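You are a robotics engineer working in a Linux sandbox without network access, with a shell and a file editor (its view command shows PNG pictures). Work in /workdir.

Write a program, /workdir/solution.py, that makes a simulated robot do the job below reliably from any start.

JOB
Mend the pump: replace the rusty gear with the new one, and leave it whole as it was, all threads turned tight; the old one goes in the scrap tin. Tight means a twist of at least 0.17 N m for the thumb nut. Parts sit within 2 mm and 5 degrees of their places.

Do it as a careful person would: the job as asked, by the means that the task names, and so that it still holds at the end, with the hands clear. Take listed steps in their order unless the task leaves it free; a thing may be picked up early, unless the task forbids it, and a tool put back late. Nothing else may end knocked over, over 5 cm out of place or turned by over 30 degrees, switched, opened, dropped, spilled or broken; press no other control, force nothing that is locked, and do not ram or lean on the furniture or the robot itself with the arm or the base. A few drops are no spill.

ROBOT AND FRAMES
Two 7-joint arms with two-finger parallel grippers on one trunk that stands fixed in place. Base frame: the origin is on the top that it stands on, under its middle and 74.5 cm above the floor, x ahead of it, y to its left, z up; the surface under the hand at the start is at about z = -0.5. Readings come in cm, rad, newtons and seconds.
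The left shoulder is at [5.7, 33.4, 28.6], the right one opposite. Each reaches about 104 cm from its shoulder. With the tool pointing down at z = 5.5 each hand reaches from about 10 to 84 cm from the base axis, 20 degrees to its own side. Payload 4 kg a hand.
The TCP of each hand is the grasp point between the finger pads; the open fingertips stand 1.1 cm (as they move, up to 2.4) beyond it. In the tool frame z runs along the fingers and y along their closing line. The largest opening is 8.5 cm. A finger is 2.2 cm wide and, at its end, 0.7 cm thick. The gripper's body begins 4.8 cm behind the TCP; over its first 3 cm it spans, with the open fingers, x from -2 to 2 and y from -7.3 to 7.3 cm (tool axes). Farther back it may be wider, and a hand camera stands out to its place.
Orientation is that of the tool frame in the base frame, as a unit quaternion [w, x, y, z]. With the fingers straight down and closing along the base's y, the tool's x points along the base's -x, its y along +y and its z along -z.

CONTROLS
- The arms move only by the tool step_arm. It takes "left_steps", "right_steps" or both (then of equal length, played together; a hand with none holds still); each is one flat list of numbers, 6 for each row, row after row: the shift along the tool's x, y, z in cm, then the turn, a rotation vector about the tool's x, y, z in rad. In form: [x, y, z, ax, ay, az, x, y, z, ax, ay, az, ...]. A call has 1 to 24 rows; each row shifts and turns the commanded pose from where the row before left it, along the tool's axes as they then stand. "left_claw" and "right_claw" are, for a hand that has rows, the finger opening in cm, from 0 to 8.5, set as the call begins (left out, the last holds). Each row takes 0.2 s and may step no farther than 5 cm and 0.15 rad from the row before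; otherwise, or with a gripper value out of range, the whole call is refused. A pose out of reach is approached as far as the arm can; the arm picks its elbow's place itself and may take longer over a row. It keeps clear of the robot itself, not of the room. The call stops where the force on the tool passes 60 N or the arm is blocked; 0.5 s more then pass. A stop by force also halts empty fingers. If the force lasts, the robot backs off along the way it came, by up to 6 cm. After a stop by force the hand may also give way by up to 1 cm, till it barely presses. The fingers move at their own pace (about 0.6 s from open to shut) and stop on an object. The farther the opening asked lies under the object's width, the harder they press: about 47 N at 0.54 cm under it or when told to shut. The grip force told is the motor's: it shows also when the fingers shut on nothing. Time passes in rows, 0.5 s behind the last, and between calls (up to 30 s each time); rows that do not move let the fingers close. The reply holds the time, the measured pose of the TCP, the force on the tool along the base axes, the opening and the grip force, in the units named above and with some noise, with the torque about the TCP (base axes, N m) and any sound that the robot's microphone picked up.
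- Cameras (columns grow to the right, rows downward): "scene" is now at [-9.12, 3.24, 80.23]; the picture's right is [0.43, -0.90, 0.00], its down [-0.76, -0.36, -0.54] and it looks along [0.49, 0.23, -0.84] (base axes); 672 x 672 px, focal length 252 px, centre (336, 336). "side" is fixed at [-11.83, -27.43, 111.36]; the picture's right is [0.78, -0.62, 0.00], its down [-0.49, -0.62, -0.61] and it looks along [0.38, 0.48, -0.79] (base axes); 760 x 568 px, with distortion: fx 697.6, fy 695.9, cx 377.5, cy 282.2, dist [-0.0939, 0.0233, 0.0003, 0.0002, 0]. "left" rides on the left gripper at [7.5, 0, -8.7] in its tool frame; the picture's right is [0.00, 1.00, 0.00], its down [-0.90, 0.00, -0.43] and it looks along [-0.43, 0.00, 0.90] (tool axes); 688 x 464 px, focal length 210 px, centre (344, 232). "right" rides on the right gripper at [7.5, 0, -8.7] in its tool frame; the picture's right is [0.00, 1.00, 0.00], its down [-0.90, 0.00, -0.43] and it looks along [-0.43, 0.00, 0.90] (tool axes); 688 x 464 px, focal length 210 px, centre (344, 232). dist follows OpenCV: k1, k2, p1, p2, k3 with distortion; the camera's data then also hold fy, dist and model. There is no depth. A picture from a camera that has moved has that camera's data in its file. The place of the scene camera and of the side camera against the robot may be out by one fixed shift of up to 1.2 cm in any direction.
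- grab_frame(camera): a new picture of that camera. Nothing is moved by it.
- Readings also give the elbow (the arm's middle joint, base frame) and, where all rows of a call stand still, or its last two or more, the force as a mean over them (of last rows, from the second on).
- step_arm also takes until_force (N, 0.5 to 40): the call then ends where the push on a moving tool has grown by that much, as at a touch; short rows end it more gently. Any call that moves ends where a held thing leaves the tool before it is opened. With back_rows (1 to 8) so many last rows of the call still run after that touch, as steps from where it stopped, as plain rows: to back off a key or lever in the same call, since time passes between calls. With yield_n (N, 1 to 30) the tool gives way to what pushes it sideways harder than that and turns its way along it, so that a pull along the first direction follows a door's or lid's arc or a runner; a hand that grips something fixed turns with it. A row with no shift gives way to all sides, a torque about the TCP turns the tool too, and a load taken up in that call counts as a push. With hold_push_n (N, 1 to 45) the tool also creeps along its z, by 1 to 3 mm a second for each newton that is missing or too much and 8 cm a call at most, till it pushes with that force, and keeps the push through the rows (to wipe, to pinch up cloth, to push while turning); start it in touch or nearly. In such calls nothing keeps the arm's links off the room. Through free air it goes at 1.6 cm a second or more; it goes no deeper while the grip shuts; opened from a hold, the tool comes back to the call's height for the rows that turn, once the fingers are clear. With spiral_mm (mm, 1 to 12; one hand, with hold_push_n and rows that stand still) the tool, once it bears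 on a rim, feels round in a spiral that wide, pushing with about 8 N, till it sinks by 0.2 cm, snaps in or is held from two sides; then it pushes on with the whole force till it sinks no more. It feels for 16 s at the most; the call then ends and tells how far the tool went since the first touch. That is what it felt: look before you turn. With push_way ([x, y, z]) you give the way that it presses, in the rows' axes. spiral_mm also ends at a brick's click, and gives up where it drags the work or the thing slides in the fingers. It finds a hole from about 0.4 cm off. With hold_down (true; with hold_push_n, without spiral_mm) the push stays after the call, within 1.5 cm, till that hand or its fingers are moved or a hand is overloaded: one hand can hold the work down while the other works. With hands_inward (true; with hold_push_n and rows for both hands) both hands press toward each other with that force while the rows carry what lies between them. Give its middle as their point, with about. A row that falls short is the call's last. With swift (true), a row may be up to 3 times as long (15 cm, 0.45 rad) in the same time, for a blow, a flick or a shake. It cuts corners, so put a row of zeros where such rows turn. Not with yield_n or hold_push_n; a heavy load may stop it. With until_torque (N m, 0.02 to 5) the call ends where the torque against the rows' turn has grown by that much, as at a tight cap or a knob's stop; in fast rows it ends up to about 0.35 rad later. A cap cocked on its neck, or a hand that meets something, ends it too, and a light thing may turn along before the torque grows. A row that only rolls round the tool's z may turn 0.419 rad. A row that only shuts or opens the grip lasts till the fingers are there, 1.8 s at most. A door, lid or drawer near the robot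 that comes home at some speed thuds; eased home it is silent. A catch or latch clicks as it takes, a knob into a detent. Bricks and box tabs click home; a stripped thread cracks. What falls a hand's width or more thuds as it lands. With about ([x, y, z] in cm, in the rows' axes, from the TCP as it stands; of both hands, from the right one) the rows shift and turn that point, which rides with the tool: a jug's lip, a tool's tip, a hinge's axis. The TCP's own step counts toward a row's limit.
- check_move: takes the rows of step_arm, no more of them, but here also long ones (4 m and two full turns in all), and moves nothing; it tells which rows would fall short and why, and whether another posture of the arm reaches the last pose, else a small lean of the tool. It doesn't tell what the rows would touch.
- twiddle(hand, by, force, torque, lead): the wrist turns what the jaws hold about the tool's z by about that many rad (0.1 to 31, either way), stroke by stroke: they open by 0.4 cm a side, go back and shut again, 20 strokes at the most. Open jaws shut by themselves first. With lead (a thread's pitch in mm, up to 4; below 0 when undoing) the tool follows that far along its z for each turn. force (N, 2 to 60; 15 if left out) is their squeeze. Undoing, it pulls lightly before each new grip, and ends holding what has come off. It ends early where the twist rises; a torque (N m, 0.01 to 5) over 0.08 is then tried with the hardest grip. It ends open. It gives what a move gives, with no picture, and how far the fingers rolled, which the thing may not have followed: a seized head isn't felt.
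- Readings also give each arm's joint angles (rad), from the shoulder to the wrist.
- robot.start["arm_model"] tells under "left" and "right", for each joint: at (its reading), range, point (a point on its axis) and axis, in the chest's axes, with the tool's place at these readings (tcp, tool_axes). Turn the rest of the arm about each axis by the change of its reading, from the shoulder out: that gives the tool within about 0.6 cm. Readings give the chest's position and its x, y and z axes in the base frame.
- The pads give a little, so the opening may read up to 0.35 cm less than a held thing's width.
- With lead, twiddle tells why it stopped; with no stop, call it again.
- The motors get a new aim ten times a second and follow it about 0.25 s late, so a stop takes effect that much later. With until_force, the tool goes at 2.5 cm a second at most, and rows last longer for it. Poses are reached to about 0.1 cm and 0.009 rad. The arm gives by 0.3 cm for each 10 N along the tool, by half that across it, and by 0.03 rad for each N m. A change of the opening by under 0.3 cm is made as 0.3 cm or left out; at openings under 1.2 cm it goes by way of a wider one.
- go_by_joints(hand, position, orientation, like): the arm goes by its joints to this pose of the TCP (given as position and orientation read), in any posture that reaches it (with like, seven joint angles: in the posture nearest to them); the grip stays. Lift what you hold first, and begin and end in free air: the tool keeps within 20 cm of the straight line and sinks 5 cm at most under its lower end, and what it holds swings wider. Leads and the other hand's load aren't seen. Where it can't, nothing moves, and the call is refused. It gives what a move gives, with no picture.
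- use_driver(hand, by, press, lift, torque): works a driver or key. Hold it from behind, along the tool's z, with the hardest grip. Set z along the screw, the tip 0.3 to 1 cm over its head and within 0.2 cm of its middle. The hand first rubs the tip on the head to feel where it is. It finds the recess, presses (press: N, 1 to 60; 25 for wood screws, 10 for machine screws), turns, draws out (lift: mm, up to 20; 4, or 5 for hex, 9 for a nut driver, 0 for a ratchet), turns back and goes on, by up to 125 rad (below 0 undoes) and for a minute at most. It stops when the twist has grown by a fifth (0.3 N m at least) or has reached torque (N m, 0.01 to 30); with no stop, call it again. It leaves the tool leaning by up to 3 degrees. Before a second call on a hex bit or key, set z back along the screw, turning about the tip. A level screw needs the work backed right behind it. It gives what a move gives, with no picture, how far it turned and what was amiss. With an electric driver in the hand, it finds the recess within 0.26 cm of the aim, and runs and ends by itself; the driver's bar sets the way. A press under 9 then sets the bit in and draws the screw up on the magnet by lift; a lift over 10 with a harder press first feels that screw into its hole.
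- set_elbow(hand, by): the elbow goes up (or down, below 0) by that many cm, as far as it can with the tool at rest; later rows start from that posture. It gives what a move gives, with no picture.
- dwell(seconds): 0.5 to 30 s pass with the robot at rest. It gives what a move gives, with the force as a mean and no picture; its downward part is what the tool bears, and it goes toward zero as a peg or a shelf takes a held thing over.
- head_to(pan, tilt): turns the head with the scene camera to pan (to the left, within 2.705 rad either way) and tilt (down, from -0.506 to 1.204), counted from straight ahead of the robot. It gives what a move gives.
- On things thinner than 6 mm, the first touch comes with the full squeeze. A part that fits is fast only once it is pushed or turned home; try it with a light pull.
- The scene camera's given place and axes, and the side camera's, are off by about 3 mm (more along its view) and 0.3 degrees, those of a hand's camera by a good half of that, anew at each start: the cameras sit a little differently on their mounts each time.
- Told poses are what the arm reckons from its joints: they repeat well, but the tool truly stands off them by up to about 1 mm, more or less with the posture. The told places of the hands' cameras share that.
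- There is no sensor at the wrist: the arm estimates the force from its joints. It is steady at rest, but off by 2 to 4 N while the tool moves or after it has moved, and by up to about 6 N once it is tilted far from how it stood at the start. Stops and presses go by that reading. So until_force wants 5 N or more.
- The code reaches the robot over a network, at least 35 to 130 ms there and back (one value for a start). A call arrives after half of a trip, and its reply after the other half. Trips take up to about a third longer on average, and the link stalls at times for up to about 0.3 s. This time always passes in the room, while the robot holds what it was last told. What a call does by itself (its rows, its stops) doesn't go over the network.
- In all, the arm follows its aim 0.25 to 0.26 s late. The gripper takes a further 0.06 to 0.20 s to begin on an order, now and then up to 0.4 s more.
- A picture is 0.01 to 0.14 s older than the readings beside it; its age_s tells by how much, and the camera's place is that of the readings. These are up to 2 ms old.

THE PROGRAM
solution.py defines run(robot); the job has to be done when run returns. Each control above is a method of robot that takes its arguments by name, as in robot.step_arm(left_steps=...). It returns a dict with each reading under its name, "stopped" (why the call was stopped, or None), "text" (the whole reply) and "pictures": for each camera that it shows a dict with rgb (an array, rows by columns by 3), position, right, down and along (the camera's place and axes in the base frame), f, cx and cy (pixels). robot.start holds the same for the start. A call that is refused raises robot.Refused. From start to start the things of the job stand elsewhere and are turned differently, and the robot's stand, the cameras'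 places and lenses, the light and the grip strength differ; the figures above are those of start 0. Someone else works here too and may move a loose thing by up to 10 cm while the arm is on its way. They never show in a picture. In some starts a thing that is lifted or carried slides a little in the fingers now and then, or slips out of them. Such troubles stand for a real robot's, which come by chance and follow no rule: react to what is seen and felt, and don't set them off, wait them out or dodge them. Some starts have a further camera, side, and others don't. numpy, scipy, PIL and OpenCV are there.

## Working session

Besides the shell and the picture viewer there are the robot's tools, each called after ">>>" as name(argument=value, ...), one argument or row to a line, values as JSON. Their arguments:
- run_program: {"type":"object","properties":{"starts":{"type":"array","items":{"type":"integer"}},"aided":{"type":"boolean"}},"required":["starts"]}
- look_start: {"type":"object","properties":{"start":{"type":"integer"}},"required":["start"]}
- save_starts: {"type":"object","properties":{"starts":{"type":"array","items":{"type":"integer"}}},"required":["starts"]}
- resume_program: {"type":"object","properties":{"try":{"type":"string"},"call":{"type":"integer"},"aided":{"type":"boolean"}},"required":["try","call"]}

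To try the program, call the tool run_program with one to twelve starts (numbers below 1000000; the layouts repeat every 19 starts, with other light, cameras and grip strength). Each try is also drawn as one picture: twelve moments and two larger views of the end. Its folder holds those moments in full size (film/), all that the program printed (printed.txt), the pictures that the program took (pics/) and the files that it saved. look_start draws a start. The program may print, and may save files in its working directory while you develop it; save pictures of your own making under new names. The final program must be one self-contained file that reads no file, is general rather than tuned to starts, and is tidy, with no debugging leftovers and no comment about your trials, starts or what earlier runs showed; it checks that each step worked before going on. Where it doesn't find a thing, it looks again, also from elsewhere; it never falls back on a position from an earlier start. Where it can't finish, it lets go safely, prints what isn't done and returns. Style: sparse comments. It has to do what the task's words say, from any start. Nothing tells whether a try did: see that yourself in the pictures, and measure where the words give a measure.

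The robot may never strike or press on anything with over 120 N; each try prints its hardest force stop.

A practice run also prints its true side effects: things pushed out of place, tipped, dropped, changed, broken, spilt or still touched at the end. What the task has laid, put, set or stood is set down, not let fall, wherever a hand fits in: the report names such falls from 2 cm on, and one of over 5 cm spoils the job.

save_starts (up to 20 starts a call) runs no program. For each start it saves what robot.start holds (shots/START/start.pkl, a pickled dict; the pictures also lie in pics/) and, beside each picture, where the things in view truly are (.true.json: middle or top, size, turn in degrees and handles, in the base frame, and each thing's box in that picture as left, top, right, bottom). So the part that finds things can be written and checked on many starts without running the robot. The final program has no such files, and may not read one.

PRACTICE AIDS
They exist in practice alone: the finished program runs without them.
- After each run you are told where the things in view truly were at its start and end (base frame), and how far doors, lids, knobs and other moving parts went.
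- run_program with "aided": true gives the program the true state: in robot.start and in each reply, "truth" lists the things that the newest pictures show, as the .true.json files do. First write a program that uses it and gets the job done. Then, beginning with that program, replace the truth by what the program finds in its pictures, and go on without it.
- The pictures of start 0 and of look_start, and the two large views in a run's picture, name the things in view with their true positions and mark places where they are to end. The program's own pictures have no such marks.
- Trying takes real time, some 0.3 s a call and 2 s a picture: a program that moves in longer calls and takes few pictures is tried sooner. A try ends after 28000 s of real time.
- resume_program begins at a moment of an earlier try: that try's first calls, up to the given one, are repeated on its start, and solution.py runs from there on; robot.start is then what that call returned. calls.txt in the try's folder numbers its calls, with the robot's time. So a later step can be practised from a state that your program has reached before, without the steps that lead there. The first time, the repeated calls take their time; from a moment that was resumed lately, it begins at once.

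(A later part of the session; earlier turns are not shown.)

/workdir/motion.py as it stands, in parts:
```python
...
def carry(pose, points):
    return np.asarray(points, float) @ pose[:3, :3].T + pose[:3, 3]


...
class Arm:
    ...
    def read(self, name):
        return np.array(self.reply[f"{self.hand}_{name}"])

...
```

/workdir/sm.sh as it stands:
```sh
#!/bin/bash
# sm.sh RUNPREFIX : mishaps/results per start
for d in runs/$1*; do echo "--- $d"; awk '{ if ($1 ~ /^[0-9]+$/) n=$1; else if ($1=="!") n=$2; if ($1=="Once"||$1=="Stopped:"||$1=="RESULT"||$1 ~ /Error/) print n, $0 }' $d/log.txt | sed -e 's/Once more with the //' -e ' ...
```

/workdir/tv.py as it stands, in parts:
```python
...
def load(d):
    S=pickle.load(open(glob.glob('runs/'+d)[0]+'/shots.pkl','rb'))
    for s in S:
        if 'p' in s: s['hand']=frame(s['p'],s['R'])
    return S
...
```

```bash
cd /workdir && sed -n 1,420p job.py
```

```text
# The job

DEPTH = 1.8  # how far beyond the TCP a part is held
PLAY = 1.2  # how much wider than a part the fingers open
CLEAR, CLOSE, SURVEY = 7.6, 10.0, 19.0  # heights over the board: to pass the pump, and to look
SWEEP = 2.1  # the wrist's swing to either side in a stroke
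LEAD = SWEEP / np.pi * PITCH  # a nut's travel in a stroke
SLANTS = np.radians([-35, 60])  # within these the hand stays clear of the board

# Points on the gripper's body, its camera and the wrist, in the tool frame.
BULK = [level(k * np.pi / 5) * [2.9 + z / 10, 5.8, 0] - z * UP for z in range(6, 22, 2) for k in range(10)]
BULK += [(9.5, y, -7.5) for y in range(-4, 5, 2)]
BULK += [6 * level(angle) - 34 * UP for angle in range(6)] + [-HAND * UP]


@dataclass(eq=False)
class Thing:
    name: str
    part: Part
    tint: tuple
    seat: np.ndarray = None  # its pose in the pump
    fitted: bool = True
    place: np.ndarray = None  # where it was last known to lie loose


@dataclass(eq=False)
class Load:
    thing: Thing
    width: float
    hold: np.ndarray  # its pose in the tool frame
    look: np.ndarray  # that pose as the hand's camera saw it
    slid: bool = False

    @property
    def skew(self):
        """The tool's slant at which the load is upright."""
        return np.arctan2(self.hold[0, 2], -self.hold[2, 2])

    def lowest(self, hand):
        return self.thing.part.lowest(hand @ self.hold)


def hull(opening):
    """Points on the hand in the tool frame: the fingers, then the bulk behind them."""
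    profile = [(0.8, 0), (0.9, 0.9), (1.1, 1.8), (1.6, 2.7), (2.3, 3.6), (3.8, 5.2)]
    finger = np.array([(x, opening / 2 + y, fingertip(opening) - z) for x in (-1.1, 0, 1.1) for y, z in profile])
    return np.vstack([finger, finger * [1, -1, 1], BULK])


class Bench:
    """The working arm at the board: finds, takes and lays down loose things."""

    def __init__(self, robot):
        self.robot = robot
        self.arm, self.idle = Arm(robot, "left"), Arm(robot, "right")
        self.mount = np.zeros(6)
        self.board = self.pump = self.wood = self.load = self.kept_free = None
        self.views, self.bad_spots, self.bad_hands = [], [], []
        self.nuts = [Thing("thumb nut", NUT, BRASS, frame([x, y, NUT_SEAT])) for x, y in STUDS]
        self.cover = Thing("cover", COVER, STEEL, frame(COVER_SEAT * UP))
        self.drive = Thing("drive gear", DRIVE_GEAR, STEEL, frame([-AXLE, 0, GEAR_SEAT]))
        self.old = Thing("rusty gear", GEAR, RUST, frame([AXLE, 0, GEAR_SEAT]))
        self.new = Thing("new gear", GEAR, STEEL, fitted=False)
        self.tin = Thing("scrap tin", TIN, RED, fitted=False)
        self.things = self.nuts + [self.cover, self.drive, self.old, self.new, self.tin]

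    def over(self, p, height):
        return np.r_[p[:2], self.board[2, 3] + height]

    def on_board(self, points, margin=0):
        return (abs(carry(inv(self.board), points)[..., :2]) - margin < BOARD_HALF).all(-1)

    def on_pump(self, points, margin=0):
        return (abs(carry(inv(self.pump), points)[..., :2]) < COVER.half + margin).all(-1)

    def assembly(self, without=None):
        """The parts that are in the pump or in the hand, with their poses."""
        parts = [(BODY, self.pump)] + [(thing.part, self.pump @ thing.seat) for thing in self.things if thing.fitted]
        if self.load:
            parts.append((self.load.thing.part, self.arm.pose @ self.load.hold))
        return [(part, pose) for part, pose in parts if part is not without]

    def beyond(self, points):
        """How far the points lie past the board's long edge that is away from the robot."""
        back = inv(self.board)
        return -np.sign(back[1, 3]) * carry(back, points)[..., 1] - BOARD_HALF[1]

    def skyline(self, points, target=None):
        """How high things other than the target may stand at the points; the leaflet leans away past the board."""
        ground = points * [1, 1, 0] + self.board[2, 3] * UP
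        hue, busy, seen = surface(self.views, ground)
        bare = (seen & (norm(hue - self.wood, axis=2) / 0.22 + busy @ [0.75, 2.0] < 1)).any(0)
        if target and target.place is not None:
            tin = (likeness(hue - self.wood, RED) > 0.5).mean(0) > 0.5
            bare |= ~tin & (apart(ground, target.place) < target.part.half[0] + 1.2)
        height = np.where(bare, 0, 2.5)
        for part, pose in self.assembly()[:-1 if self.load else None]:
            local = carry(inv(pose), ground)[:, :2]
            for x, y, half_x, half_y, radius, _, top in part.solids:
                near = norm(np.maximum(abs(local - [x, y]) - [half_x, half_y], 0), axis=1) < radius + 0.4
                height[near] = np.maximum(height[near], pose[2, 3] + top - self.board[2, 3])
        return np.maximum(height, 2 * (self.beyond(ground) - 1.5))

    def strain(self, p, margin=0):
        """By how many cm places lie outside the region where the upright hand turns freely."""
        reach = apart(p, self.arm.shoulder)
        limits = np.array([30 - reach, reach - 66, 23 - apart(p, self.idle.shoulder), 20 - apart(p, 0 * UP)])
        return np.maximum(limits + margin, 0).sum(0) + np.maximum(abs(carry(inv(self.board), p)[..., 1]) - 11, 0)

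    def free_spot(self, part, near, room=0.8):
        """A spot of bare board for the part; the greater room is, the farther it keeps from other things."""
        layout = grid(BOARD_HALF[0] - 2, BOARD_HALF[1] - 2, 0.25)
        ground = carry(self.board, layout)
        taken = blur(self.skyline(ground.reshape(-1, 3)).reshape(ground.shape[:2]) > 0, 1.5) > 0.33
        zones = [(self.pump[:3, 3], COVER.half + 1.5)] + [(spot, 1) for spot in self.bad_spots]
        zones += [(thing.place, thing.part.half) for thing in self.things if thing.place is not None]
        if part is not COVER:
            zones.append((self.kept_free, COVER.half))
        for middle, half in zones:
            taken |= (abs((ground - middle) @ self.board[:3, :2]) < half).all(2)
        barred = cv2.dilate(np.uint8(taken), np.ones(2 * np.int32(4 * part.half) + 1))
        gap = cv2.distanceTransform(1 - barred, cv2.DIST_L2, 5) / 4
        overhang = np.maximum(abs(layout[..., :2]) + part.half + 0.8 - BOARD_HALF, 0).sum(2)
        cost = 250 * (barred + np.exp(-gap / room)) + 60 * overhang + apart(ground, near)
        cost += 1.5 * self.strain(ground, 7) + 1.5 * self.strain(ground) ** 2
        return ground[np.unravel_index(cost.argmin(), cost.shape)]

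    def choose(self, options, target=None):
        """Pose and width of the cheapest option (pose, width, cost) in reach, with clearance counted in."""
        hands, widths, costs = map(np.array, zip(*options))
        points = np.array([carry(hand, hull(width + PLAY)) for hand, width in zip(hands, widths)])
        tops = self.board[2, 3] + self.skyline(points.reshape(-1, 3), target).reshape(points.shape[:2])
        overlap = np.maximum(tops - points[..., 2], 0)
        reach = norm(points[:, -1] - self.arm.shoulder, axis=1)
        trunk, other = (apart(points, place).min(1) for place in (0 * UP, self.idle.shoulder))
        wrists = np.array([self.arm.wrist(hand) for hand in hands])
        costs = costs + 4 * overlap.sum(1) + 3 * np.maximum([reach - 69, 28 - reach, 12 - trunk, 14 - other], 0).sum(0)
        costs[overlap[:, -len(BULK):].max(1) > 4] = np.inf
        costs += 150 * np.maximum([0.22 - self.arm.bend(hand) for hand in hands], 0)
        costs += 0.2 * abs(wrists - self.arm.wrist(self.arm.aim)) + 20 * np.maximum(abs(wrists) - 2.2, 0)

        def like(hand):
            return np.exp(-((hands - hand)[:, :3, :3] ** 2).sum((1, 2)) / 0.2)

        for hand in self.bad_hands:
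            costs += 30 * like(hand) * (apart(hands[:, :3, 3], hand[:3, 3]) < 1.5)
        for _ in range(30):
            hand = hands[costs.argmin()]
            if costs.min() < np.inf and self.arm.reaches(self.route(hand)):
                return hand, widths[costs.argmin()]
            costs += 20 * like(hand)
        raise Mishap("no pose for the hand is in reach")

    def check_load(self):
        """Notice a load that has gone; over its seat it may have fallen back onto it."""
        if self.load and self.arm.width < 0.5 * self.load.width:
            thing, self.load = self.load.thing, None
            thing.place = self.arm.p
            self.arm.rest(24)
            if thing.seat is not None and thing is not self.cover:
                thing.fitted = apart(thing.place, (self.pump @ thing.seat)[:3, 3]) < 2
            raise Mishap(f"the {thing.name} slipped out")

    def go(self, hand, pace, **options):
        rows = self.arm.rows([hand], pace)
        for stage in np.array_split(rows, 1 if "until_force" in options else len(rows) // 10 + 1):
            self.arm.raise_elbow()
            stop = self.arm.step(stage, **options)
            if stop:
                self.arm.rest(3)
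            self.check_load()
            if stop:
                raise Mishap(stop if stop == SHORT else "the hand met something")

    def route(self, hand):
        """Up, across and down to the pose, with the fingers and their load clear of the pump."""
        ends, height = [self.arm.aim, hand], hand[2, 3]
        for end in ends:
            hang = end[2, 3] - self.load.lowest(end) if self.load else 0
            height = max(height, self.board[2, 3] + CLEAR + max(hang, 2.3) + 3 * norm(end[:2, 2]))
        return [raised(end, max(height - end[2, 3], 0)) for end in ends] + [hand]

    def travel(self, hand, claw=None):
        up, across, down = self.route(hand)
        if up[2, 3] > self.arm.aim[2, 3] + 0.2:
            self.go(up, pace=2)
        for _ in range(2):
            if self.arm.flipped:
                self.arm.retract()
            self.go(across, claw=claw, pace=2.5 if self.load else 4)
            if not self.arm.flipped:
                break
        if down[2, 3] < across[2, 3]:
            self.go(down, pace=0.5, until_force=10)

    def snap(self):
        self.arm.rest(1)
        picture = self.robot.grab_frame(camera=self.arm.hand)["pictures"][self.arm.hand]
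        return View(picture, self.mount, self.arm.pose, self.arm.width)

    def circle(self, spot, height=CLOSE, turns=(2.1, 0, -2.1)):
        """Look at a spot from several sides, or from as near as the hand can come."""
        way = np.linspace(spot, self.board[:3, 3], 60)
        centre = way[self.strain(way).argmin()]
        turns, shortfall = np.array(turns), apart(centre, spot)
        if shortfall > 4:
            turns = np.clip(wrap(bearing(spot - centre) - self.arm.outward(centre) + 0.65 * turns), -2.6, 2.6)
        views = []
        for turn in sorted(turns, reverse=bool(self.arm.wrist(self.arm.aim) > turns.mean())):
            heading = self.arm.outward(centre) + turn
            p = self.over(centre - 3 * level(heading), min(height + 0.3 * shortfall, SURVEY + 3))
            try:
                self.travel(self.route(frame(p, tool(heading)))[1], None if self.load else 8.5)
            except Mishap as mishap:
                if str(mishap) != SHORT:
                    raise
            views.append(self.snap())
        self.views = views
        return views

    def known(self, thing, points):
        """Which points lie on the other things of its kind whose places are known."""
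        mask = np.zeros(np.shape(points)[:-1], bool)
        for other in self.things:
            place = (self.pump @ other.seat)[:3, 3] if other.fitted else other.place
            if other is self.drive and thing.part is GEAR:
                mask |= apart(points, place) < 1.5
            elif other is not thing and other.part is thing.part and place is not None:
                mask |= apart(points, place) < 1.6 * other.part.half[1]
        return mask

    def candidates(self, thing, views, tried):
        """Spots where the views show something like the thing, the likeliest first."""
        ground = carry(self.board, grid(BOARD_HALF[0] + 16, BOARD_HALF[1] + 16, 0.25) + thing.part.middle * UP)
        ground[self.on_pump(ground)] += NUT_SEAT * UP
        hue, busy, seen = surface(views, ground.reshape(-1, 3))
        like, busy = (
            blur(((value * seen).sum(0) / (seen.sum(0) + 0.3)).reshape(ground.shape[:2]), 2.2 * thing.part.half[1])
            for value in (likeness(hue - self.wood, thing.tint), busy[..., 1])
        )
        score = like ** 2 if thing.part in (COVER, TIN) else (like + 0.2) * busy ** 2
        score[~self.on_board(ground)] *= 0.4
        score[self.beyond(ground) > 2] *= 0.1
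        score[self.on_pump(ground, 3) & ~(self.on_pump(ground) & (thing.part is NUT))] *= 0.12
        for other in (self.cover, self.tin):
            if other is not thing and other.place is not None:
                score[apart(ground, other.place) < 7] *= 0.2
        if thing.place is not None:
            score /= 1 + (apart(ground, thing.place) / 14) ** 2
        for spot in tried:
            score[apart(ground, spot) < thing.part.half[1] + 0.5] = 0
        score[self.known(thing, ground)] = 0
        return [ground[at] for at in peaks(score, ground, 2 * thing.part.half[1], 3)]

    def tinted(self, thing, views, centre):
        """Whether what lies at the centre has the thing's colour rather than another's."""
        hue, _, seen = surface(views, centre + grid(1, 1, 0.2).reshape(-1, 3) * 0.6 * thing.part.half[1])
        share = {tint: (likeness(hue - self.wood, tint) * seen).sum() for tint in (BRASS, STEEL, RUST, thing.tint)}
        return share[thing.tint] > 0.4 * max(share.values())

    def recognise(self, thing, views, spot, tilts, heights):
        """The thing's match and pose near the spot, if it lies at about one of these tilts and heights."""
        part, others = thing.part, self.assembly()
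        reach = 1.2 + 0.3 * part.half[0]
        shifts = grid(reach, reach, 0.2)[:, :, None] + np.outer([-0.25, 0, 0.25], UP)
        shifts = shifts[~self.known(thing, spot + shifts)]
        if not len(shifts):
            return 0, None
        poses = [pose for height in heights for pose in part.resting(self.over(spot, height), tilts)]
        freedom = FLAT if part is TIN else FREE
        score, pose = best_fit(views, part, poses, shifts, freedom, others)
        if part is GEAR and score > 0.5 * part.sure:
            score, pose = best_fit(views, part, part.variants(pose), grid(0.4, 0.4, 0.1), freedom, others)
        centre, tip = part.centre(pose), swing(pose[:3, 2] * np.sign(pose[2, 2]))
        if norm(tip) * part.half[0] < 0.28:
            pose = refine(views, part, frame(centre, rot(-tip)) @ frame(-centre) @ pose, freedom * (LEVEL > 0), others)
        in_board = self.on_board(centre, -part.half[0]) and part.lowest(pose) < self.board[2, 3] - 0.7
        in_body = part is COVER and self.on_pump(centre) and centre[2] < self.pump[2, 3] + COVER_SEAT + 0.5
        mistaken = in_board or in_body or self.known(thing, centre) or not self.tinted(thing, views, centre)
        return 0 if mistaken else score, pose

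    def inspect(self, thing, spot):
        """Look at the spot for the thing: on the board or the pump, else on whatever is there, else leaning."""
        part, views, best = thing.part, self.circle(spot), (0, None)
        levels = 0.75 * np.arange(8 if self.on_pump(spot, part.half) else 1)
        for tilts, heights in (part.tilts, levels), (part.tilts, [-1.5, -0.75, 0.75]), (part.leans, [0]):
            if tilts and best[0] < 1.1 * part.sure:
                best = max(best, self.recognise(thing, views, spot, tilts, heights), key=lambda fit: fit[0])
        return best

    def sightings(self, thing):
        """Ever wider searches for the thing, each giving a match and a pose."""
        tried, stations = [], [carry(self.board, [along, 0, 0]) for along in (0, 20, -20)]
        if thing.place is not None:
            yield self.inspect(thing, thing.place)
            stations = [None, thing.place] + stations
        for station in stations:
            views = self.views if station is None else self.circle(station, SURVEY)
            for spot in self.candidates(thing, views, tried):
                yield self.inspect(thing, spot)
                tried.append(spot)

    def find(self, thing):
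        best = 0, None
        for count, sighting in enumerate(self.sightings(thing)):
            best = max(best, sighting, key=lambda fit: fit[0])
            if best[0] > thing.part.sure * (1 - 0.02 * count):
                thing.place = thing.part.centre(best[1])
                return best[1]
        raise Trouble(f"the {thing.name} is nowhere to be seen")

    def plan_grip(self, thing, pose):
        """A pose for the hand, along the thing's axis or else skewed about the closing line, and the width."""
        part, options = thing.part, []
        floor, askew = part.lowest(pose), 35 if pose[2, 2] > 0.99 else 6
        if self.on_pump(part.centre(pose)):
            floor = max(floor, self.pump[2, 3] + COVER_SEAT)
        grips = part.grips[-1:] if pose[2, 2] > 0.5 else part.grips
        spins = [0, np.pi] if part is COVER else bearing(pose[2]) + np.arange(24) * np.pi / 12
        for (rank, (height, width, most)), spin in itertools.product(enumerate(grips), spins):
            for skew in np.radians(np.arange(-most, most + 1, 5)):
                R = pose[:3, :3] @ slanted(spin, skew)
                slant = np.arctan2(R[2, 0], -R[2, 2])
                if abs(slant - np.clip(slant, *SLANTS)) > 0.05 or abs(R[2, 1]) > (0.45 if skew else 0.8):
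                    continue
                hand = frame(carry(pose, (height + 0.7 * abs(np.sin(skew))) * UP) - DEPTH * R[:, 2], R)
                lift = max(0, floor + 0.2 - carry(hand, hull(width))[:, 2].min())
                cost = 60 * abs(skew - np.clip(skew, *SLANTS)) + askew * (skew != 0) + 2 * abs(skew)
                options.append((raised(hand, lift), width, cost + 3 * rank + 8 * abs(R[2, 1]) + 12 * lift - slant))
        if not options:
            raise Mishap("there is no way to grip it")
        return self.choose(options, thing)

    def pick(self, thing, pose):
        part, others = thing.part, self.assembly(thing.part)
        hand, width = self.plan_grip(thing, pose)
        self.bad_hands.append(hand)
        above = hand @ frame(-4.5 * UP)
        self.travel(above, width + PLAY)
        self.arm.settle(above)
        views = [self.snap()]
        seen = refine(views, part, pose, 0.1 * FLAT, others, spans=(3, 2, 1.5))
        if not thing.fitted and match(views, part, seen, others) < 0.35 * part.sure:
            raise Mishap(f"the {thing.name} is no longer where it was")
        self.go(frame(part.centre(seen) - part.centre(pose)) @ hand, pace=0.5, until_force=8)
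        self.squeeze(thing, width)
        self.bad_hands.clear()
        self.take_up(thing, width, inv(hand) @ pose)

    def squeeze(self, thing, width):
        self.arm.claw(0)
        if self.arm.width > width + 0.2:
            self.arm.rest(3)
        if abs(self.arm.width - width) > 0.45:
            self.arm.claw(width + PLAY)
            raise Mishap(f"the fingers missed the {thing.name}")

    def take_up(self, thing, width, hold):
        """Note how the gripped thing lies in the fingers, and lift it clear."""
        look = refine([self.snap().from_hand()], thing.part, hold, IN_FINGERS)
        start = self.arm.aim
        if self.arm.move(raised(start, 3.8), pace=0.5, until_force=15) and self.arm.width > width / 2:
            self.arm.move(start, pace=0.3, until_force=25)
            self.arm.claw(width + PLAY)
            raise Mishap(f"the {thing.name} does not lift")
        self.load, thing.fitted, thing.place = Load(thing, width, hold, look), False, None
        self.check_load()
        self.arm.aim = self.arm.pose

    def check_hold(self):
        """Follow a load that has slid in the fingers; returns the picture."""
        view, load = self.snap(), self.load
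        self.check_load()
        part, views = load.thing.part, [view.from_hand()]
        swings = [frame(DEPTH * UP, rot([0, angle, 0])) @ frame(-DEPTH * UP) for angle in np.arange(-3, 4) * 0.12]
        score, look = best_fit(views, part, [turn @ load.look for turn in swings], grid(0.8, 0, 0.1), IN_FINGERS)
        if score > match(views, part, load.look) + 0.13:
            load.hold, load.look, load.slid = look @ inv(load.look) @ load.hold, look, True
        return view

    def lower(self, hand, margin=0.8):
        """Go down till the load meets something; returns how far above the pose that is."""
        quick, gap = self.arm.rows([raised(hand, margin)], 0.45), np.inf
        for _ in range(4):
            slow = [np.r_[-0.15 * hand[2, :3], 0, 0, 0]] * int(((margin if quick else gap) + 1.0) / 0.15)
            stop = self.arm.step(quick + slow, until_force=6)
            self.check_load()
            if stop == SHORT:
                raise Mishap(stop)
            quick, before, gap = [], gap, self.arm.p[2] - hand[2, 3]
            # An early touch counts only when it is felt twice.
            if gap < 0.2 or before - gap < 0.15:
                break
        return gap

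    def release(self):
        load, self.load = self.load, None
        load.thing.place = load.thing.part.centre(self.arm.pose @ load.hold)
        self.arm.claw(load.width + PLAY)
        self.arm.rest(1)
        self.arm.move(self.arm.aim @ frame(-3 * UP), pace=1)
        self.arm.aim = self.arm.pose

    def plan_rest(self, spot, care):
        """A pose for the hand at which the load rests on the spot; care is how much it matters that it be upright."""
        load, headings = self.load, np.arange(24) * np.pi / 12
        if load.thing is self.cover:
            headings = [heading_and_lean(self.board @ inv(load.hold))[0]]
        options = []
        for slant in [np.clip(load.skew, *SLANTS), *np.linspace(*SLANTS, 13)]:
            for heading in headings:
                hand = frame(0, slanted(heading, slant))
                foot = [*load.thing.part.centre(hand @ load.hold)[:2], load.lowest(hand)]
                options.append((frame(spot - foot) @ hand, load.width, care * abs(slant - load.skew)))
        return self.choose(options)[0]

    def put_aside(self, thing):
        """Stand the load on a free spot of the board, as nearly upright as the grip allows."""
```

```bash
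cd /workdir && sed -n 420,760p job.py
```

```text
        """Stand the load on a free spot of the board, as nearly upright as the grip allows."""
        self.check_hold()
        spot = self.kept_free
        if thing is not self.cover or self.bad_spots:
            spot = self.free_spot(thing.part, self.arm.p, 0.8 + 2 * min(abs(self.load.skew), 1))
        self.bad_spots.append(spot)
        hand = self.plan_rest(spot, 60)
        self.travel(raised(hand, 1.5))
        if self.lower(hand) > 0.8 and len(self.bad_spots) < 2:
            raise Mishap("something is in the way")
        self.bad_spots.clear()
        self.release()


class Job(Bench):
    def park(self):
        """Draw the idle hand in and swing it away, but no farther from the board's line than need be."""
        arm = self.idle
        arm.move(raised(arm.aim, max(35 - arm.p[2], 0)))
        swings = arm.outward(arm.p) + np.sign(arm.shoulder[1]) * np.arange(0, 1.8, 0.1)
        places = np.array([arm.shoulder + 29 * level(angle) + 8 * UP for angle in np.clip(swings, -1.3, 1.3)])
        sideways = abs(carry(inv(self.board), places)[:, 1])
        arm.move(arm.upright(places[0]))
        for place in places[sideways <= max(24, sideways[0])][::-4][::-1]:
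            arm.move(arm.upright(place))

    def spot_pump(self, guess):
        """Look down on the guessed pose; true if the cover is there."""
        self.board = guess
        self.arm, self.idle = sorted((self.arm, self.idle), key=lambda arm: abs(apart(arm.shoulder, guess[:3, 3]) - 47))
        self.park()
        above = self.arm.upright(self.over(guess[:3, 3], SURVEY + 2))
        self.arm.move(raised(above, max(self.arm.p[2] - above[2, 3], 0)))
        self.arm.move(above)
        poses = [spun(raised(guess, z), angle) for z in np.arange(1.2, 4.3, 0.75) for angle in np.arange(-3, 4) * 0.05]
        score, cover = best_fit([self.snap()], COVER, poses, grid(4, 4, 0.25), LEVEL)
        self.board = self.pump = cover @ inv(self.cover.seat)
        return score > 0.33

    def find_pump(self):
        self.arm.retract()
        self.idle.retract()
        pan, tilt = self.robot.start["head pan, tilt"]
        for way in (pan, 0.0, 0.7, -0.7):
            self.robot.head_to(pan=way, tilt=tilt)
            view = View(self.robot.grab_frame(camera="scene")["pictures"]["scene"])
            if any(self.spot_pump(guess) and self.calibrate() for guess in pump_guesses(view)):
                return self.measure_pump()
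        raise Trouble("the pump is nowhere to be seen")

    def calibrate(self):
        """Find from four sides how the hand's camera sits on its mount; true if they all show the cover."""
        self.mount[:] = 0
        views = self.circle(self.pump[:3, 3], CLOSE + 0.3, (2.36, 0.8, -0.8, -2.36))
        guess = self.pump @ self.cover.seat
        covers = [best_fit([view], COVER, [guess], grid(1.6, 1.6, 0.1), LEVEL)[1] for view in views]
        cover = frame(np.mean(covers, 0)[:3, 3], covers[0][:3, :3])
        self.mount[:3] = np.mean([(cover - one)[:3, 3] @ view.told[:3, :3] for one, view in zip(covers, views)], 0)
        cover = refine(views, COVER, cover, LEVEL, self.assembly(COVER), mount=self.mount)
        self.pump = cover @ inv(self.cover.seat)
        return match(views, COVER, cover, self.assembly(COVER)) > 0.5

    def measure_pump(self):
        """Tell the pump's rusty end, and take its height by touch."""
        views, cover = self.views, self.pump @ self.cover.seat
        hue, _, seen = surface(views, carry(self.pump, outline(0, 0, 9, 9, 1, 0)[:, :3]))
        self.wood = np.median(hue[seen], 0)
        shafts = [surface(views, carry(cover, disc(x, 0, 0.3, 2.0)[:, :3]))[0] for x in (-AXLE, AXLE)]
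        if ((shafts[0] - shafts[1]) @ np.subtract(RUST, STEEL)).mean() > 0:
            self.pump = spun(self.pump, np.pi)
        self.board = self.pump
        boss = carry(self.pump, [1.2, 0, BOSS_TOP + fingertip(0)])
        hand = self.arm.upright(boss, wrap(bearing(self.pump[:3, 0]) - self.arm.outward(boss), np.pi))
        for _ in range(3):
            self.travel(raised(hand, 2), claw=0)
            error = self.lower(hand, 1.0)
            self.arm.move(raised(hand, 2.2))
            if abs(error) < 0.8:
                self.mount[:3] += error * views[0].told[2, :3]
                self.board = self.pump = raised(self.pump, error)
                self.kept_free = self.free_spot(COVER, boss)
                return
        raise Trouble("the cover is not where it is seen")

    def track(self, views, reach=0.6):
        """Follow the pump, which has some play on the board; true if the views show it."""
        part, seat = (COVER, self.cover.seat) if self.cover.fitted else (BODY, np.eye(4))
        score, pose = best_fit(views, part, [self.pump @ seat], grid(reach, reach, 0.2), FLAT, self.assembly(part))
        if score > 0.5:
            self.pump = pose @ inv(seat)
        return score > 0.5

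    def view_pump(self):
        for reach in (0.6, 11):
            views = self.circle(self.pump[:3, 3])
            if self.track(views, reach):
                return views
        raise Mishap("the pump is not to be seen")

    def rise(self, thing, views):
        """How far above its seat the views show the thing, or None if it is not on its axle."""
        part = SUNK_GEAR if thing.part is GEAR else thing.part
        poses = [spun(self.pump @ thing.seat, spin) for spin in part.spins]
        shifts = np.outer(np.arange(0, 1.3, 0.15), UP)
        score, pose = best_fit(views, part, poses, shifts, ON_AXLE, self.assembly(thing.part))
        offset = (inv(self.pump @ thing.seat) @ pose)[:3, 3]
        return max(offset[2], 0) if score > 0.8 * part.sure and norm(offset[:2]) < 0.25 else None

    def at_nut(self, nut, height):
        """The TCP's place for the nut at this height on its stud, with the fingertips above the cover's boss."""
        return carry(self.pump @ nut.seat, (max(height, 0.36) + NUT.grips[0][0] + DEPTH) * UP)

    def stroke(self, nut, height, way, **options):
        """Wind the open hand back, grip the nut at this height, and turn it: down for way 1, up for -1."""
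        arm, p = self.arm, self.at_nut(nut, height)
        arm.claw(3.3)
        arm.aim = arm.pose
        arm.move(arm.upright(p))
        arm.twist(arm.wrist(arm.aim) - way * SWEEP)
        arm.raise_elbow()
        arm.settle(arm.upright(p))
        self.squeeze(nut, NUT.grips[0][1])
        return self.turn(way, **options)

    def turn(self, way, **options):
        """Turn the gripped nut as far as the wrist goes; returns its travel on the thread."""
        start = self.arm.wrist(self.arm.aim)
        angle = start + way * SWEEP
        self.arm.twist(angle, angle / (2 * np.pi) * PITCH, **options)
        return abs(start - self.arm.wrist(self.arm.aim)) / (2 * np.pi) * PITCH

    def threaded(self):
        """Whether the gripped nut withstands a light pull."""
        self.arm.rest(1)
        start, height = self.arm.aim, self.arm.p[2]
        self.arm.step(self.arm.rows([raised(start, 0.35)]) + [STILL] * 2)
        held = self.arm.p[2] - height < 0.2
        self.arm.move(start)
        return held

    def unscrew(self, nut, height):
        top, (grip, width, _) = THREAD_TOP - NUT_SEAT, NUT.grips[0]
        hand = self.arm.upright(self.at_nut(nut, height), -SWEEP)
        self.travel(raised(hand, 2.5), claw=3.3)
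        self.arm.settle(raised(hand, 2.5))
        self.go(hand, pace=0.5, until_force=8)
        for _ in range(18):
            height += self.stroke(nut, min(height, top - LEAD / 2), -1)
            if height > top and not self.threaded():
                return self.take_up(nut, width, frame((grip + DEPTH) * UP, tool(0)))
        self.arm.claw(3.3)
        raise Mishap("the nut does not come off")

    def take(self, thing):
        if thing.fitted:
            views = self.view_pump()
            height = 0 if thing is self.cover else self.rise(thing, views)
            if height is None or (thing is self.new and height > 0.25):
                thing.fitted, thing.place = False, (self.pump @ thing.seat)[:3, 3]
            elif thing.part is NUT:
                return self.unscrew(thing, height)
            else:
                if thing.part is GEAR:
                    thing.seat = self.meshing(views)
                return self.pick(thing, raised(self.pump @ thing.seat, height))
        pose = self.find(thing)
        if thing is self.cover and pose[:3, 0] @ self.pump[:3, 0] < 0:
            pose = spun(pose, np.pi)
        return self.pick(thing, pose)

    def meshing(self, views):
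        """The seat of a gear whose teeth fall between the drive gear's."""
        poses = [spun(self.pump @ self.drive.seat, spin) for spin in np.arange(6) * TOOTH / 6]
        score, pose = best_fit(views, DRIVE_GEAR, poses, np.zeros(3), ON_AXLE * (FLAT > 0))
        if score > DRIVE_GEAR.sure:
            self.drive.seat = spun(frame(self.drive.seat[:3, 3]), bearing((inv(self.pump) @ pose)[:3, 0]))
        return spun(frame([AXLE, 0, GEAR_SEAT]), TOOTH / 2 - bearing(self.drive.seat[:3, 0]))

    def scrap(self, gear):
        tin = self.find(self.tin)
        hand = self.plan_rest(carry(tin, TIN_FLOOR * UP), 8)
        self.travel(raised(hand, 4.5))
        views, others = [self.snap()], self.assembly()
        if match(views, TIN, refine(views, TIN, tin, 0.3 * FLAT, others), others) < 0.4:
            raise Mishap("the tin is no longer where it was")
        if self.lower(hand, 1.2) > 1.4:
            raise Mishap("the gear does not reach the tin's floor")
        self.release()

    def hand_for(self, seat, wrist):
        """The hand's pose that puts the load on the seat, with the wrist as near that angle as may be."""
        target, part = self.pump @ seat, self.load.thing.part
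        turn = wrap(wrist - self.arm.wrist(target @ inv(self.load.hold)))
        if part.period:
            turn -= wrap(turn, 2 * np.pi if part is COVER else part.period)
        return spun(target, turn) @ inv(self.load.hold)

    def insert(self, thing, seat, wrist, depth):
        """Slide the load down onto the seat; if it won't go, lay it down to be taken afresh."""
        for _ in range(2 if abs(self.load.skew) < 0.06 else 0):
            above = raised(self.hand_for(seat, wrist), depth + 1)
            self.travel(above)
            self.arm.settle(above)
            view = self.check_hold()
            if self.load.slid:
                break
            if thing is not self.cover:
                self.track([view], 0.2)
            hand = self.hand_for(seat, wrist)
            self.arm.settle(raised(hand, depth + 0.6))
            gap = self.lower(hand, depth + 0.4)
            if gap > 0.4:
                gap = self.coax(hand)
            if gap < 0.4:
                return
            self.go(raised(self.arm.aim, 1.5), pace=0.5)
        self.put_aside(thing)
        raise Mishap(f"the {thing.name} needs a fresh grip")

    def coax(self, hand):
        """Feel for the way in under a light push; returns how far above the pose the hand stays."""
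        if self.load.thing.part is GEAR:
            self.arm.step([[0, 0, 0, 0, 0, 0.04 * way] for way in [1] * 3 + [-1] * 6 + [1] * 3], hold_push_n=4)
        if self.arm.p[2] - hand[2, 3] > 0.4:
            self.arm.step([STILL] * 2, hold_push_n=8, spiral_mm=3)
        self.check_load()
        self.arm.aim = self.arm.pose
        return self.arm.p[2] - hand[2, 3]

    def along_pump(self):
        return wrap(bearing(self.pump[:3, 0]) - self.arm.outward(self.pump[:3, 3]), np.pi)

    def fit_gear(self, gear):
        self.insert(gear, gear.seat, self.along_pump(), 2.8)
        self.release()
        gear.fitted, gear.place = True, None
        height = self.rise(gear, self.view_pump())
        if height is None or height > 0.25:
            raise Mishap("the gear is not on its seat")

    def fit_cover(self, cover):
        self.insert(cover, cover.seat, 0, 3.5)
        self.release()
        views = self.circle(self.pump[:3, 3])
        pose = refine(views, COVER, self.pump @ cover.seat, FREE, self.assembly())
        corners = carry(inv(self.pump @ cover.seat) @ pose, [(x, y, 0) for x, y in STUDS])
        if match(views, COVER, pose, self.assembly()) < 0.55 or corners[:, 2].max() > 0.3:
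            raise Mishap("the cover is not on its seat")
        cover.fitted, cover.place = True, None
        self.track(views)

    def fit_nut(self, nut):
        height = THREAD_TOP - NUT_SEAT
        self.insert(nut, raised(nut.seat, height), SWEEP, 1.0)
        self.load, nut.fitted = None, True
        for _ in range(5):
            height -= self.stroke(nut, height, 1)
            if height < THREAD_TOP - NUT_SEAT - 1.5 * LEAD and self.threaded():
                return self.tighten(nut, height)
        self.arm.claw(3.3)
        raise Mishap("the nut does not take the thread")

    def tighten(self, nut, height):
        """Run the nut down and on till the fingers, at their hardest, slip on it: that is tight enough."""
        for _ in range(3):
            for _ in range(18):
                height -= self.stroke(nut, height, 1)
                if height < -PITCH:
                    break
            self.stroke(nut, 0, 1, pace=0.15, until_torque=0.2)
            resists = "torque" in (self.arm.reply["stopped"] or "")
            self.arm.claw(3.3)
            self.arm.aim = self.arm.pose
            height = self.rise(nut, self.view_pump())
            if height is None:
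                break
            if resists and height < 0.15:
                return
        raise Mishap("the nut does not come tight")

    def bring(self, thing, finish):
        """Take the thing and hand it to finish, over again after a mishap."""
        for _ in range(12):
            try:
                if not self.load:
                    self.take(thing)
                elif finish == self.put_aside:
                    self.circle(self.arm.p, SURVEY)
                return finish(thing)
            except Mishap as mishap:
                print(f"Once more with the {thing.name}: {mishap}.")
                if str(mishap) == SHORT:
                    self.arm.retract()
        raise Trouble(f"too many mishaps with the {thing.name}")

    def uncover(self):
        self.circle(self.kept_free)
        self.kept_free = self.free_spot(COVER, self.kept_free)
        self.bring(self.cover, self.put_aside)

    def change_gear(self):
        self.old.seat, self.new.seat = None, self.meshing(self.view_pump())
        self.bring(self.new, self.fit_gear)

    def withdraw(self):
        """Lay down what is still held, and take the hand away."""
        if self.load:
            try:
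                self.put_aside(self.load.thing)
            except Trouble:
                self.arm.move(raised(self.arm.aim, -20), pace=0.4, until_force=6)
        self.arm.claw(min(self.arm.width + PLAY, 8.5))
        self.arm.move(raised(self.arm.aim, max(25 - self.arm.p[2], 0)))


def run(robot):
    job = Job(robot)
    steps = [("find the pump", job.find_pump, ()), ("find the scrap tin", job.find, (job.tin,))]
    steps += [(f"take off nut {n}", job.bring, (nut, job.put_aside)) for n, nut in enumerate(job.nuts, 1)]
    steps += [
        ("take off the cover", job.uncover, ()),
        ("put the rusty gear in the tin", job.bring, (job.old, job.scrap)),
        ("fit the new gear", job.change_gear, ()),
        ("refit the cover", job.bring, (job.cover, job.fit_cover)),
    ]
    steps += [(f"refit and tighten nut {n}", job.bring, (nut, job.fit_nut)) for n, nut in enumerate(job.nuts, 1)]
    for index, (_, action, arguments) in enumerate(steps):
        try:
            action(*arguments)
        except (Trouble, robot.Refused) as trouble:
            print(f"Stopped: {trouble}. Not done: {', '.join(step[0] for step in steps[index:])}.")
            break
    else:
        print("The pump is mended.")
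    job.withdraw()
```

```bash
cd /workdir && cat dev.py exp_pocket.py; cat s2.sh l2.sh tv.py; ls runs | tail -30; ls runs/024_start8
```

```text
# ---- DEV ----
import pickle, time, sys, traceback
np.set_printoptions(precision=2, suppress=True, linewidth=220)
LOG = []
class Guard:
    def __init__(s, robot, calls=3500, secs=4800):
        s._r, s._n, s._t, s.count, s.t = robot, calls, time.time() + secs, 0, 0
        s.sag = s.elb = 0; s.job = None; s.far = (-99, 0)
        s.start, s.Refused, s.truth = robot.start, robot.Refused, robot.start.get('truth')
    def __getattr__(s, k):
        def f(**kw):
            s.count += 1
            if s.count > s._n or time.time() > s._t: raise SystemExit('guard')
            r = getattr(s._r, k)(**kw)
            s.t = r.get('t', s.t)
            for h, y in (('left', 33.4), ('right', -33.4)):
                if h + '_elbow' in r:
                    w = np.array(r[h + '_position']) - 31 * Rotation.from_quat(np.roll(r[h + '_orientation'], -1)).as_matrix()[:, 2]
                    s.sag = max(s.sag, abs(np.subtract(r[h + '_elbow'], [6, y, 0]) @ level(bearing(w - [6, y, 0]) + np.pi / 2)))
                    if s.job and s.job.board is not None: s.far = max(s.far, (round(s.job.beyond(r[h + '_elbow'])), s.count))
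            s.elb += k == 'set_elbow'
            if k == 'grab_frame': s.truth = r.get('truth'); s.pic = r['pictures'][kw['camera']]
            else:
                x = [l for l in r['text'].split('\n') if not l.startswith(('left_','right_','chest','head','t:', 'every row', 'left joints', 'right joints', 'stops so far', 'hardest press'))]
                x = ' | '.join(x).replace("the force on the tool changed by as much as was asked; the commanded pose now lies on the row's line, as far along as the tool got", 'touch')
                if x: print('      !', s.count, k, x.replace('out of reach, approached as far as the arm can', 'SHORT').replace(' (1 is at the shoulder)', '')[:260])
            return r
        return f
SHOTS = []
def brief(x, job):
    if isinstance(x, np.ndarray) and x.shape == (4, 4):
        return f'<{x[:3,3]} yaw {np.degrees(bearing(x[:3,0])):.1f} tilt {np.degrees(np.arccos(np.clip(x[2,2],-1,1))):.1f}>'
    if isinstance(x, Thing): return x.name
    if isinstance(x, (list, tuple)): return '[' + ' '.join(brief(y, job) for y in x[:4]) + ']'
    if isinstance(x, (float, np.floating)): return f'{x:.2f}'
    if isinstance(x, (View, Part)): return type(x).__name__[0]
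    if callable(x): return x.__name__
    if isinstance(x, np.ndarray) and x.size > 6: return '..'
    return str(x)
def trace(name, args=True, truth=False):
    f = getattr(Job, name)
    def g(self, *a, **k):
        if name == 'bring': print('==', brief(a, self))
        r = f(self, *a, **k)
        A = self.arm; x = ''
        if name in ('stroke', 'threaded', 'lower', 'coax'):
            x = f"z {A.p[2]-self.board[2,3]:.2f} F {A.read('force')} Tz {A.read('ft_torque')[2]} w {A.width} j {A.read('joint angles')[[2,4,6]]}"
        if name in ('lower', 'coax'): x = f"d {(A.p-a[0][:3,3])[:2]} " + x
        if name in ('check_hold', 'take_up') and self.load: x = f'hold {brief(self.load.hold, self)} slid {self.load.slid}'
        if name in ('track', 'measure_pump', 'spot_pump'): x = brief(self.pump, self) + (str(self.mount) if name != 'track' else '')
        print(self.robot.count, f't{self.robot.t:.0f}', name, brief(a, self) if args else '', '->', brief(r, self), x)
        if truth and self.robot.truth:
            n = {'cover': 'pump cover'}.get(a[0].name, a[0].name) if a and isinstance(a[0], Thing) else 'pump body'
            print('        true', [(t['centre'], t['yaw'], t['tilt']) for t in self.robot.truth if t['name'] == n])
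        sys.stdout.flush()
        return r
    g.__name__ = name
    setattr(Job, name, g)
for n in 'bring stroke threaded free_spot recognise check_hold meshing'.split(): trace(n)
for n in 'lower coax choose candidates track spot_pump calibrate'.split(): trace(n, False)
for n in 'rise find measure_pump take_up'.split(): trace(n, False, True)
_snap = Job.snap
def snap(self):
    v = _snap(self); self.robot.job = self
    p = dict(self.robot.pic); p['rgb'] = cv2.imencode('.jpg', p['rgb'], [cv2.IMWRITE_JPEG_QUALITY, 97, cv2.IMWRITE_JPEG_SAMPLING_FACTOR, 0x111111])[1]
    SHOTS.append(dict(p, call=self.robot.count, hand=v.hand, w=v.opening, truth=self.robot.truth, mount=self.mount, pump=self.pump, board=self.board, wood=self.wood, load=self.load and (self.load.thing.name, self.load.hold, self.load.look), by=[f.name for f in traceback.extract_stack() if f.name != 'g'][-4:-1]))
    return v
Job.snap = snap
_run = run
def run(robot):
    out, t0 = sys.stdout, time.time()
    sys.stdout = open('log.txt', 'w')
    g = Guard(robot)
    try: globals().get('experiment', _run)(g)
    except BaseException: traceback.print_exc(file=sys.stdout)
    finally:
        sys.stdout.close(); sys.stdout = out
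        pickle.dump(SHOTS, open('shots.pkl', 'wb'))
        L = open('log.txt').read().split('\n')
        print(g.count, 'calls', g.t, 's', round(time.time() - t0), 'real;', sum(l.startswith('Once') for l in L), 'mishaps; sag', round(g.sag), g.elb, g.far, ([l for l in L if l.startswith(('Stopped', 'The pump'))] or [L[-2]])[0][:90])
def experiment(robot):
    robot._n, robot._t = 4500, time.time() + 6000
    x = [t for t in robot.truth if t['name'] == 'pump body'][0]['centre'][0]
    job = Job(robot); job.find_pump(); job.find(job.tin)
    rng = np.random.default_rng(int(abs(job.pump[0, 3]) * 1000))
    def upright(thing):
        job.check_hold()
        if abs(job.load.skew) > 0.06 or job.load.slid:
            job.put_aside(thing); raise Mishap('regrip')
        t = min([t for t in robot.truth if thing.name in t['name']], key=lambda t: norm(t['centre'] - job.arm.p))
        print('RESULT held', carry(inv(job.arm.pose), t['centre']), t['tilt'])
    def drop(thing, r, at=None):
        job.bring(thing, upright)
        hand = job.route(job.hand_for(thing.seat, job.along_pump()))[1]
        if at is not None: hand[:2, 3] = at[:2]
        hand[:3, 3] += r * level(rng.uniform(0, 7))
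        try: job.travel(hand)
        except Mishap as e: return print('drop', e)
        job.arm.claw(job.load.width + 1); job.arm.claw(0); job.arm.rest(10); job.snap()
        print('RESULT dropped', thing.name, 'at', carry(inv(job.board), job.arm.p), [(carry(inv(job.board), t['centre']).round(1), t['tilt']) for t in robot.truth if thing.name in t['name'] and min(norm(carry(job.pump @ n.seat, 1.3 * UP) - t['centre']) for n in job.nuts) > .4])
        try: job.check_load()
        except Mishap: pass
    try:
        if min(abs(x - np.array([28.7, 32.7, 38.7, 31.4]))) < 0.06:
            nut = job.nuts[rng.integers(4)]
            for r, at in (0.1, None), (0.8, None), (2, None), (2.5, job.pump[:3, 3]), (4, job.pump[:3, 3]), (3, None), (0.4, None), (1.3, None):
                drop(nut, r, at)
            job.bring(nut, job.fit_nut)
        else:
            for n in job.nuts: job.bring(n, job.put_aside)
            job.uncover()
            drop(job.old, rng.uniform(0, 1.5)); drop(job.old, 2.5, job.pump[:3, 3]); drop(job.old, rng.uniform(0, 4), job.tin.place)
            job.bring(job.old, job.scrap); print('RESULT scrapped')
            job.old.seat, job.new.seat = None, job.meshing(job.view_pump())
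            for r in (rng.uniform(0, .6), rng.uniform(0.5, 1.5), rng.uniform(1, 3)): drop(job.new, r)
            job.bring(job.new, job.fit_gear)
        print('RESULT fitted')
    except Trouble as e: print('RESULT FAIL', e)
    job.withdraw()
    print('done')
./sm.sh $1 100 | sed -E -e 's/(new gear|rusty gear|thumb nut|cover): //;s/RESULT //;s/dropped (.)[a-z ]* at [^]]*\]/\1drop/;s/the (new gear|rusty gear|thumb nut) ?//;s/the hand met something/met/;s/is no longer where it was/gone/;s/the fingers //;s/[][()]//g' | grep -v ' held ' | tr '\n' ';' | sed 's/---/\n/g'
#!/bin/bash
# l2.sh RUN FROM TO
awk -v a=$2 -v b=$3 '{ if ($1 ~ /^[0-9]+$/) n=$1; else if ($1=="!") n=$2; if (n>=a && n<=b) print }' runs/$1/log.txt | grep -v -E ' (stroke|free_spot|track|check_move|set_elbow|bring|rise) |^==' | sed -e 's/  */ /g' -e 's/step_arm //' -e 's/; the commanded pose is now the measured one//' -e 's/\[new gear \[V V V\].*\]\] ->/->/' -e 's/ t[0-9]* / /' -e 's/Once more with the //' -e 's/stopped in //;s/ (.* hand)//' | uniq | cut -c1-${4:-130}
exec(open('motion.py').read()+open('vision.py').read()+open('job.py').read())
import pickle,glob,time,sys
np.set_printoptions(precision=2,suppress=True,linewidth=200)
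def load(d):
    S=pickle.load(open(glob.glob('runs/'+d)[0]+'/shots.pkl','rb'))
    for s in S:
        if 'p' in s: s['hand']=frame(s['p'],s['R'])
    return S
def pic(s): return s['rgb'] if s['rgb'].ndim==3 else cv2.imdecode(s['rgb'],1)
def mk(s,m=None): return View(dict(s,rgb=pic(s)),s['mount'] if m is None else m,s['hand'],s['w'])
def tpose(s,name,k=0):
    t=[t for t in s['truth'] if t['name']==name][k]
    return frame([*t['centre'][:2],t['centre'][2]-t['size'][2]/2],rot(UP*np.radians(t['yaw'])))
def draw(v,items,half=90,k=2.6,others=()):
    c=v.project(items[0][0].centre(items[0][1]))
    M=np.array([[k,0,k*(half-c[0])],[0,k,k*(half-c[1])]])
    im=cv2.warpAffine(np.uint8(v.rgb),M,(int(2*half*k),)*2,flags=cv2.INTER_CUBIC)
    for part,pose in items:
        for u in v.edges(part,pose,others)[1]:
            cv2.circle(im,tuple(np.int32((M@np.r_[u,1])*16)),12,(0,255,0),-1,cv2.LINE_AA,4)
    return im
def sheet(c,n=3,f='/tmp/a.png'):
    c=c+[c[0]*0]*(-len(c)%n)
    cv2.imwrite(f,np.vstack([np.hstack(c[i:i+n]) for i in range(0,len(c),n)])[:,:,::-1])
def err(T,T0,per=360): return np.r_[T[:3,3]-T0[:3,3],wrap(np.degrees(bearing(T[:3,0])-bearing(T0[:3,0])),per)]
def tl(P): return round(np.degrees(np.arccos(np.clip(P[2,2],-1,1))),1)
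if sys.argv[0]=='tv.py':   # tv.py RUN FROMCALL TOCALL
    S=[s for s in load(sys.argv[1]) if int(sys.argv[2])<=s['call']<=int(sys.argv[3])][:12]
    sheet([cv2.putText(cv2.resize(pic(s),(516,348),interpolation=cv2.INTER_AREA),f"{s['call']} {' '.join(s['by'][1:])}",(5,340),0,.6,(255,255,0),2) for s in S],3)
022_start206
022_start207
022_start208
022_start209
022_start210
022_start211
023_start0
023_start1
023_start13
023_start2
023_start205
023_start3
023_start4
023_start5
023_start6
023_start7
023_start8
023_start9
024_start1
024_start11
024_start14
024_start15
024_start17
024_start2
024_start3
024_start4
024_start6
024_start7
024_start8
024_start9
calls.txt
film
film.png
log.txt
pics
printed.txt
shots.pkl
solution.py
```

```bash
cd /workdir && cat > q.py <<'E'
exec(open('tv.py').read().split("if sys.argv[0]")[0])
S=load(sys.argv[1]); last={}
for s in S:
    for t in s['truth'] or []:
        if 'gear' in t['name']:
            c=np.array(t['centre'])
            if t['name'] not in last or norm(c-last[t['name']])>0.3:
                if s['pump'] is not None: print(s['call'],t['name'],carry(inv(s['pump']),c),t['tilt'],s['by'], s['load'] and s['load'][0])
                last[t['name']]=c
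E
python q.py 024_start8 | cut -c1-150; grep -n -E 'RESULT|Once' runs/024_start8/log.txt | cut -c1-170
```

```text
549 rusty gear [ 1.85 -0.12  6.72] 0 ['bring', 'upright', 'check_hold'] rusty gear
556 rusty gear [ 1.85 -0.12  3.82] 52 ['run', 'experiment', 'drop'] rusty gear
599 rusty gear [ 1.91 -0.06  7.62] 51 ['bring', 'upright', 'check_hold'] rusty gear
614 rusty gear [-13.46 -10.87   2.32] 0 ['sightings', 'inspect', 'circle'] None
695 rusty gear [-13.38 -10.81   6.12] 0 ['bring', 'upright', 'check_hold'] rusty gear
703 rusty gear [-12.14 -30.67   0.62] 90 ['run', 'experiment', 'drop'] rusty gear
970 rusty gear [-12.22 -30.73   4.32] 90 ['bring', 'upright', 'check_hold'] rusty gear
984 rusty gear [ -7.29 -22.31   0.72] 30 ['sightings', 'inspect', 'circle'] None
1020 rusty gear [ -7.23 -22.39   4.52] 30 ['bring', 'upright', 'check_hold'] rusty gear
1034 rusty gear [-13.57 -11.07   2.32] 0 ['sightings', 'inspect', 'circle'] None
1114 rusty gear [-13.43 -11.09   6.22] 0 ['bring', 'upright', 'check_hold'] rusty gear
1122 rusty gear [-20.3    2.18   2.72] 0 ['run', 'experiment', 'drop'] rusty gear
1152 rusty gear [-16.49   3.91   9.92] 0 ['sightings', 'inspect', 'circle'] rusty gear
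1156 rusty gear [-14.29   0.81   9.92] 0 ['sightings', 'inspect', 'circle'] rusty gear
1160 rusty gear [-16.86  -2.12   9.92] 0 ['sightings', 'inspect', 'circle'] rusty gear
1166 rusty gear [-23.52   1.36   7.02] 13 ['experiment', 'bring', 'scrap'] rusty gear
1175 rusty gear [-23.81   1.77   2.72] 0 ['experiment', 'view_pump', 'circle'] None
1222 new gear [22.24  4.67  6.22] 0 ['bring', 'upright', 'check_hold'] new gear
1230 new gear [1.54 0.14 3.82] 47 ['run', 'experiment', 'drop'] new gear
1297 new gear [1.53 0.15 7.62] 47 ['bring', 'upright', 'check_hold'] new gear
1315 new gear [-13.33 -10.88   2.32] 0 ['sightings', 'inspect', 'circle'] None
1337 new gear [-13.33 -10.88   6.12] 0 ['bring', 'upright', 'check_hold'] new gear
1345 new gear [ 1.28 -0.02  3.62] 66 ['run', 'experiment', 'drop'] new gear
1388 drive gear [-1.83 -0.15  7.42] 1 ['bring', 'upright', 'check_hold'] new gear
1388 new gear [ 1.27 -0.03  7.42] 65 ['bring', 'upright', 'check_hold'] new gear
1405 drive gear [-16.15 -26.98   0.22] 113 ['sightings', 'inspect', 'circle'] None
1405 new gear [-13.28 -10.97   2.32] 0 ['sightings', 'inspect', 'circle'] None
1429 new gear [-13.36 -11.02   6.12] 0 ['bring', 'upright', 'check_hold'] new gear
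1437 new gear [-0.54 -0.58  4.62] 0 ['run', 'experiment', 'drop'] new gear
1471 new gear [ 1.77 -0.04  6.62] 0 ['fit_gear', 'insert', 'check_hold'] new gear
1482 new gear [1.7  0.06 2.82] 0 ['fit_gear', 'view_pump', 'circle'] None
121:RESULT held [-0.04 -0.05  3.  ] 0
123:RESULT dropped rusty gear at [ 1.31  0.42 12.99] [(array([ 1.9, -0.1,  3.8]), 52)]
140:Once more with the rusty gear: regrip.
159:RESULT held [-0.15  0.05  2.99] 0
161:RESULT dropped rusty gear at [-1.51 -2.01 13.  ] [(array([-12.1, -30.7,   0.6]), 90)]
232:Once more with the rusty gear: regrip.
248:Once more with the rusty gear: regrip.
267:RESULT held [-0.11  0.04  2.87] 0
269:RESULT dropped rusty gear at [-20.29   2.23  12.98] [(array([-20.3,   2.1,   2.7]), 0)]
285:RESULT scrapped
297:RESULT held [-0.04  0.07  3.04] 0
299:RESULT dropped new gear at [ 2.25 -0.18 13.12] [(array([1.6, 0.1, 3.8]), 47)]
309:Once more with the new gear: the hand met something.
322:Once more with the new gear: regrip.
330:RESULT held [ 0.02 -0.01  3.09] 0
332:RESULT dropped new gear at [ 3.12 -0.04 12.98] [(array([ 1.3, -0. ,  3.6]), 66)]
349:Once more with the new gear: regrip.
357:RESULT held [-0.1  -0.02  2.99] 0
359:RESULT dropped new gear at [-0.5  -0.54 13.  ] [(array([-0.5, -0.6,  4.6]), 0)]
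375:RESULT fitted
```

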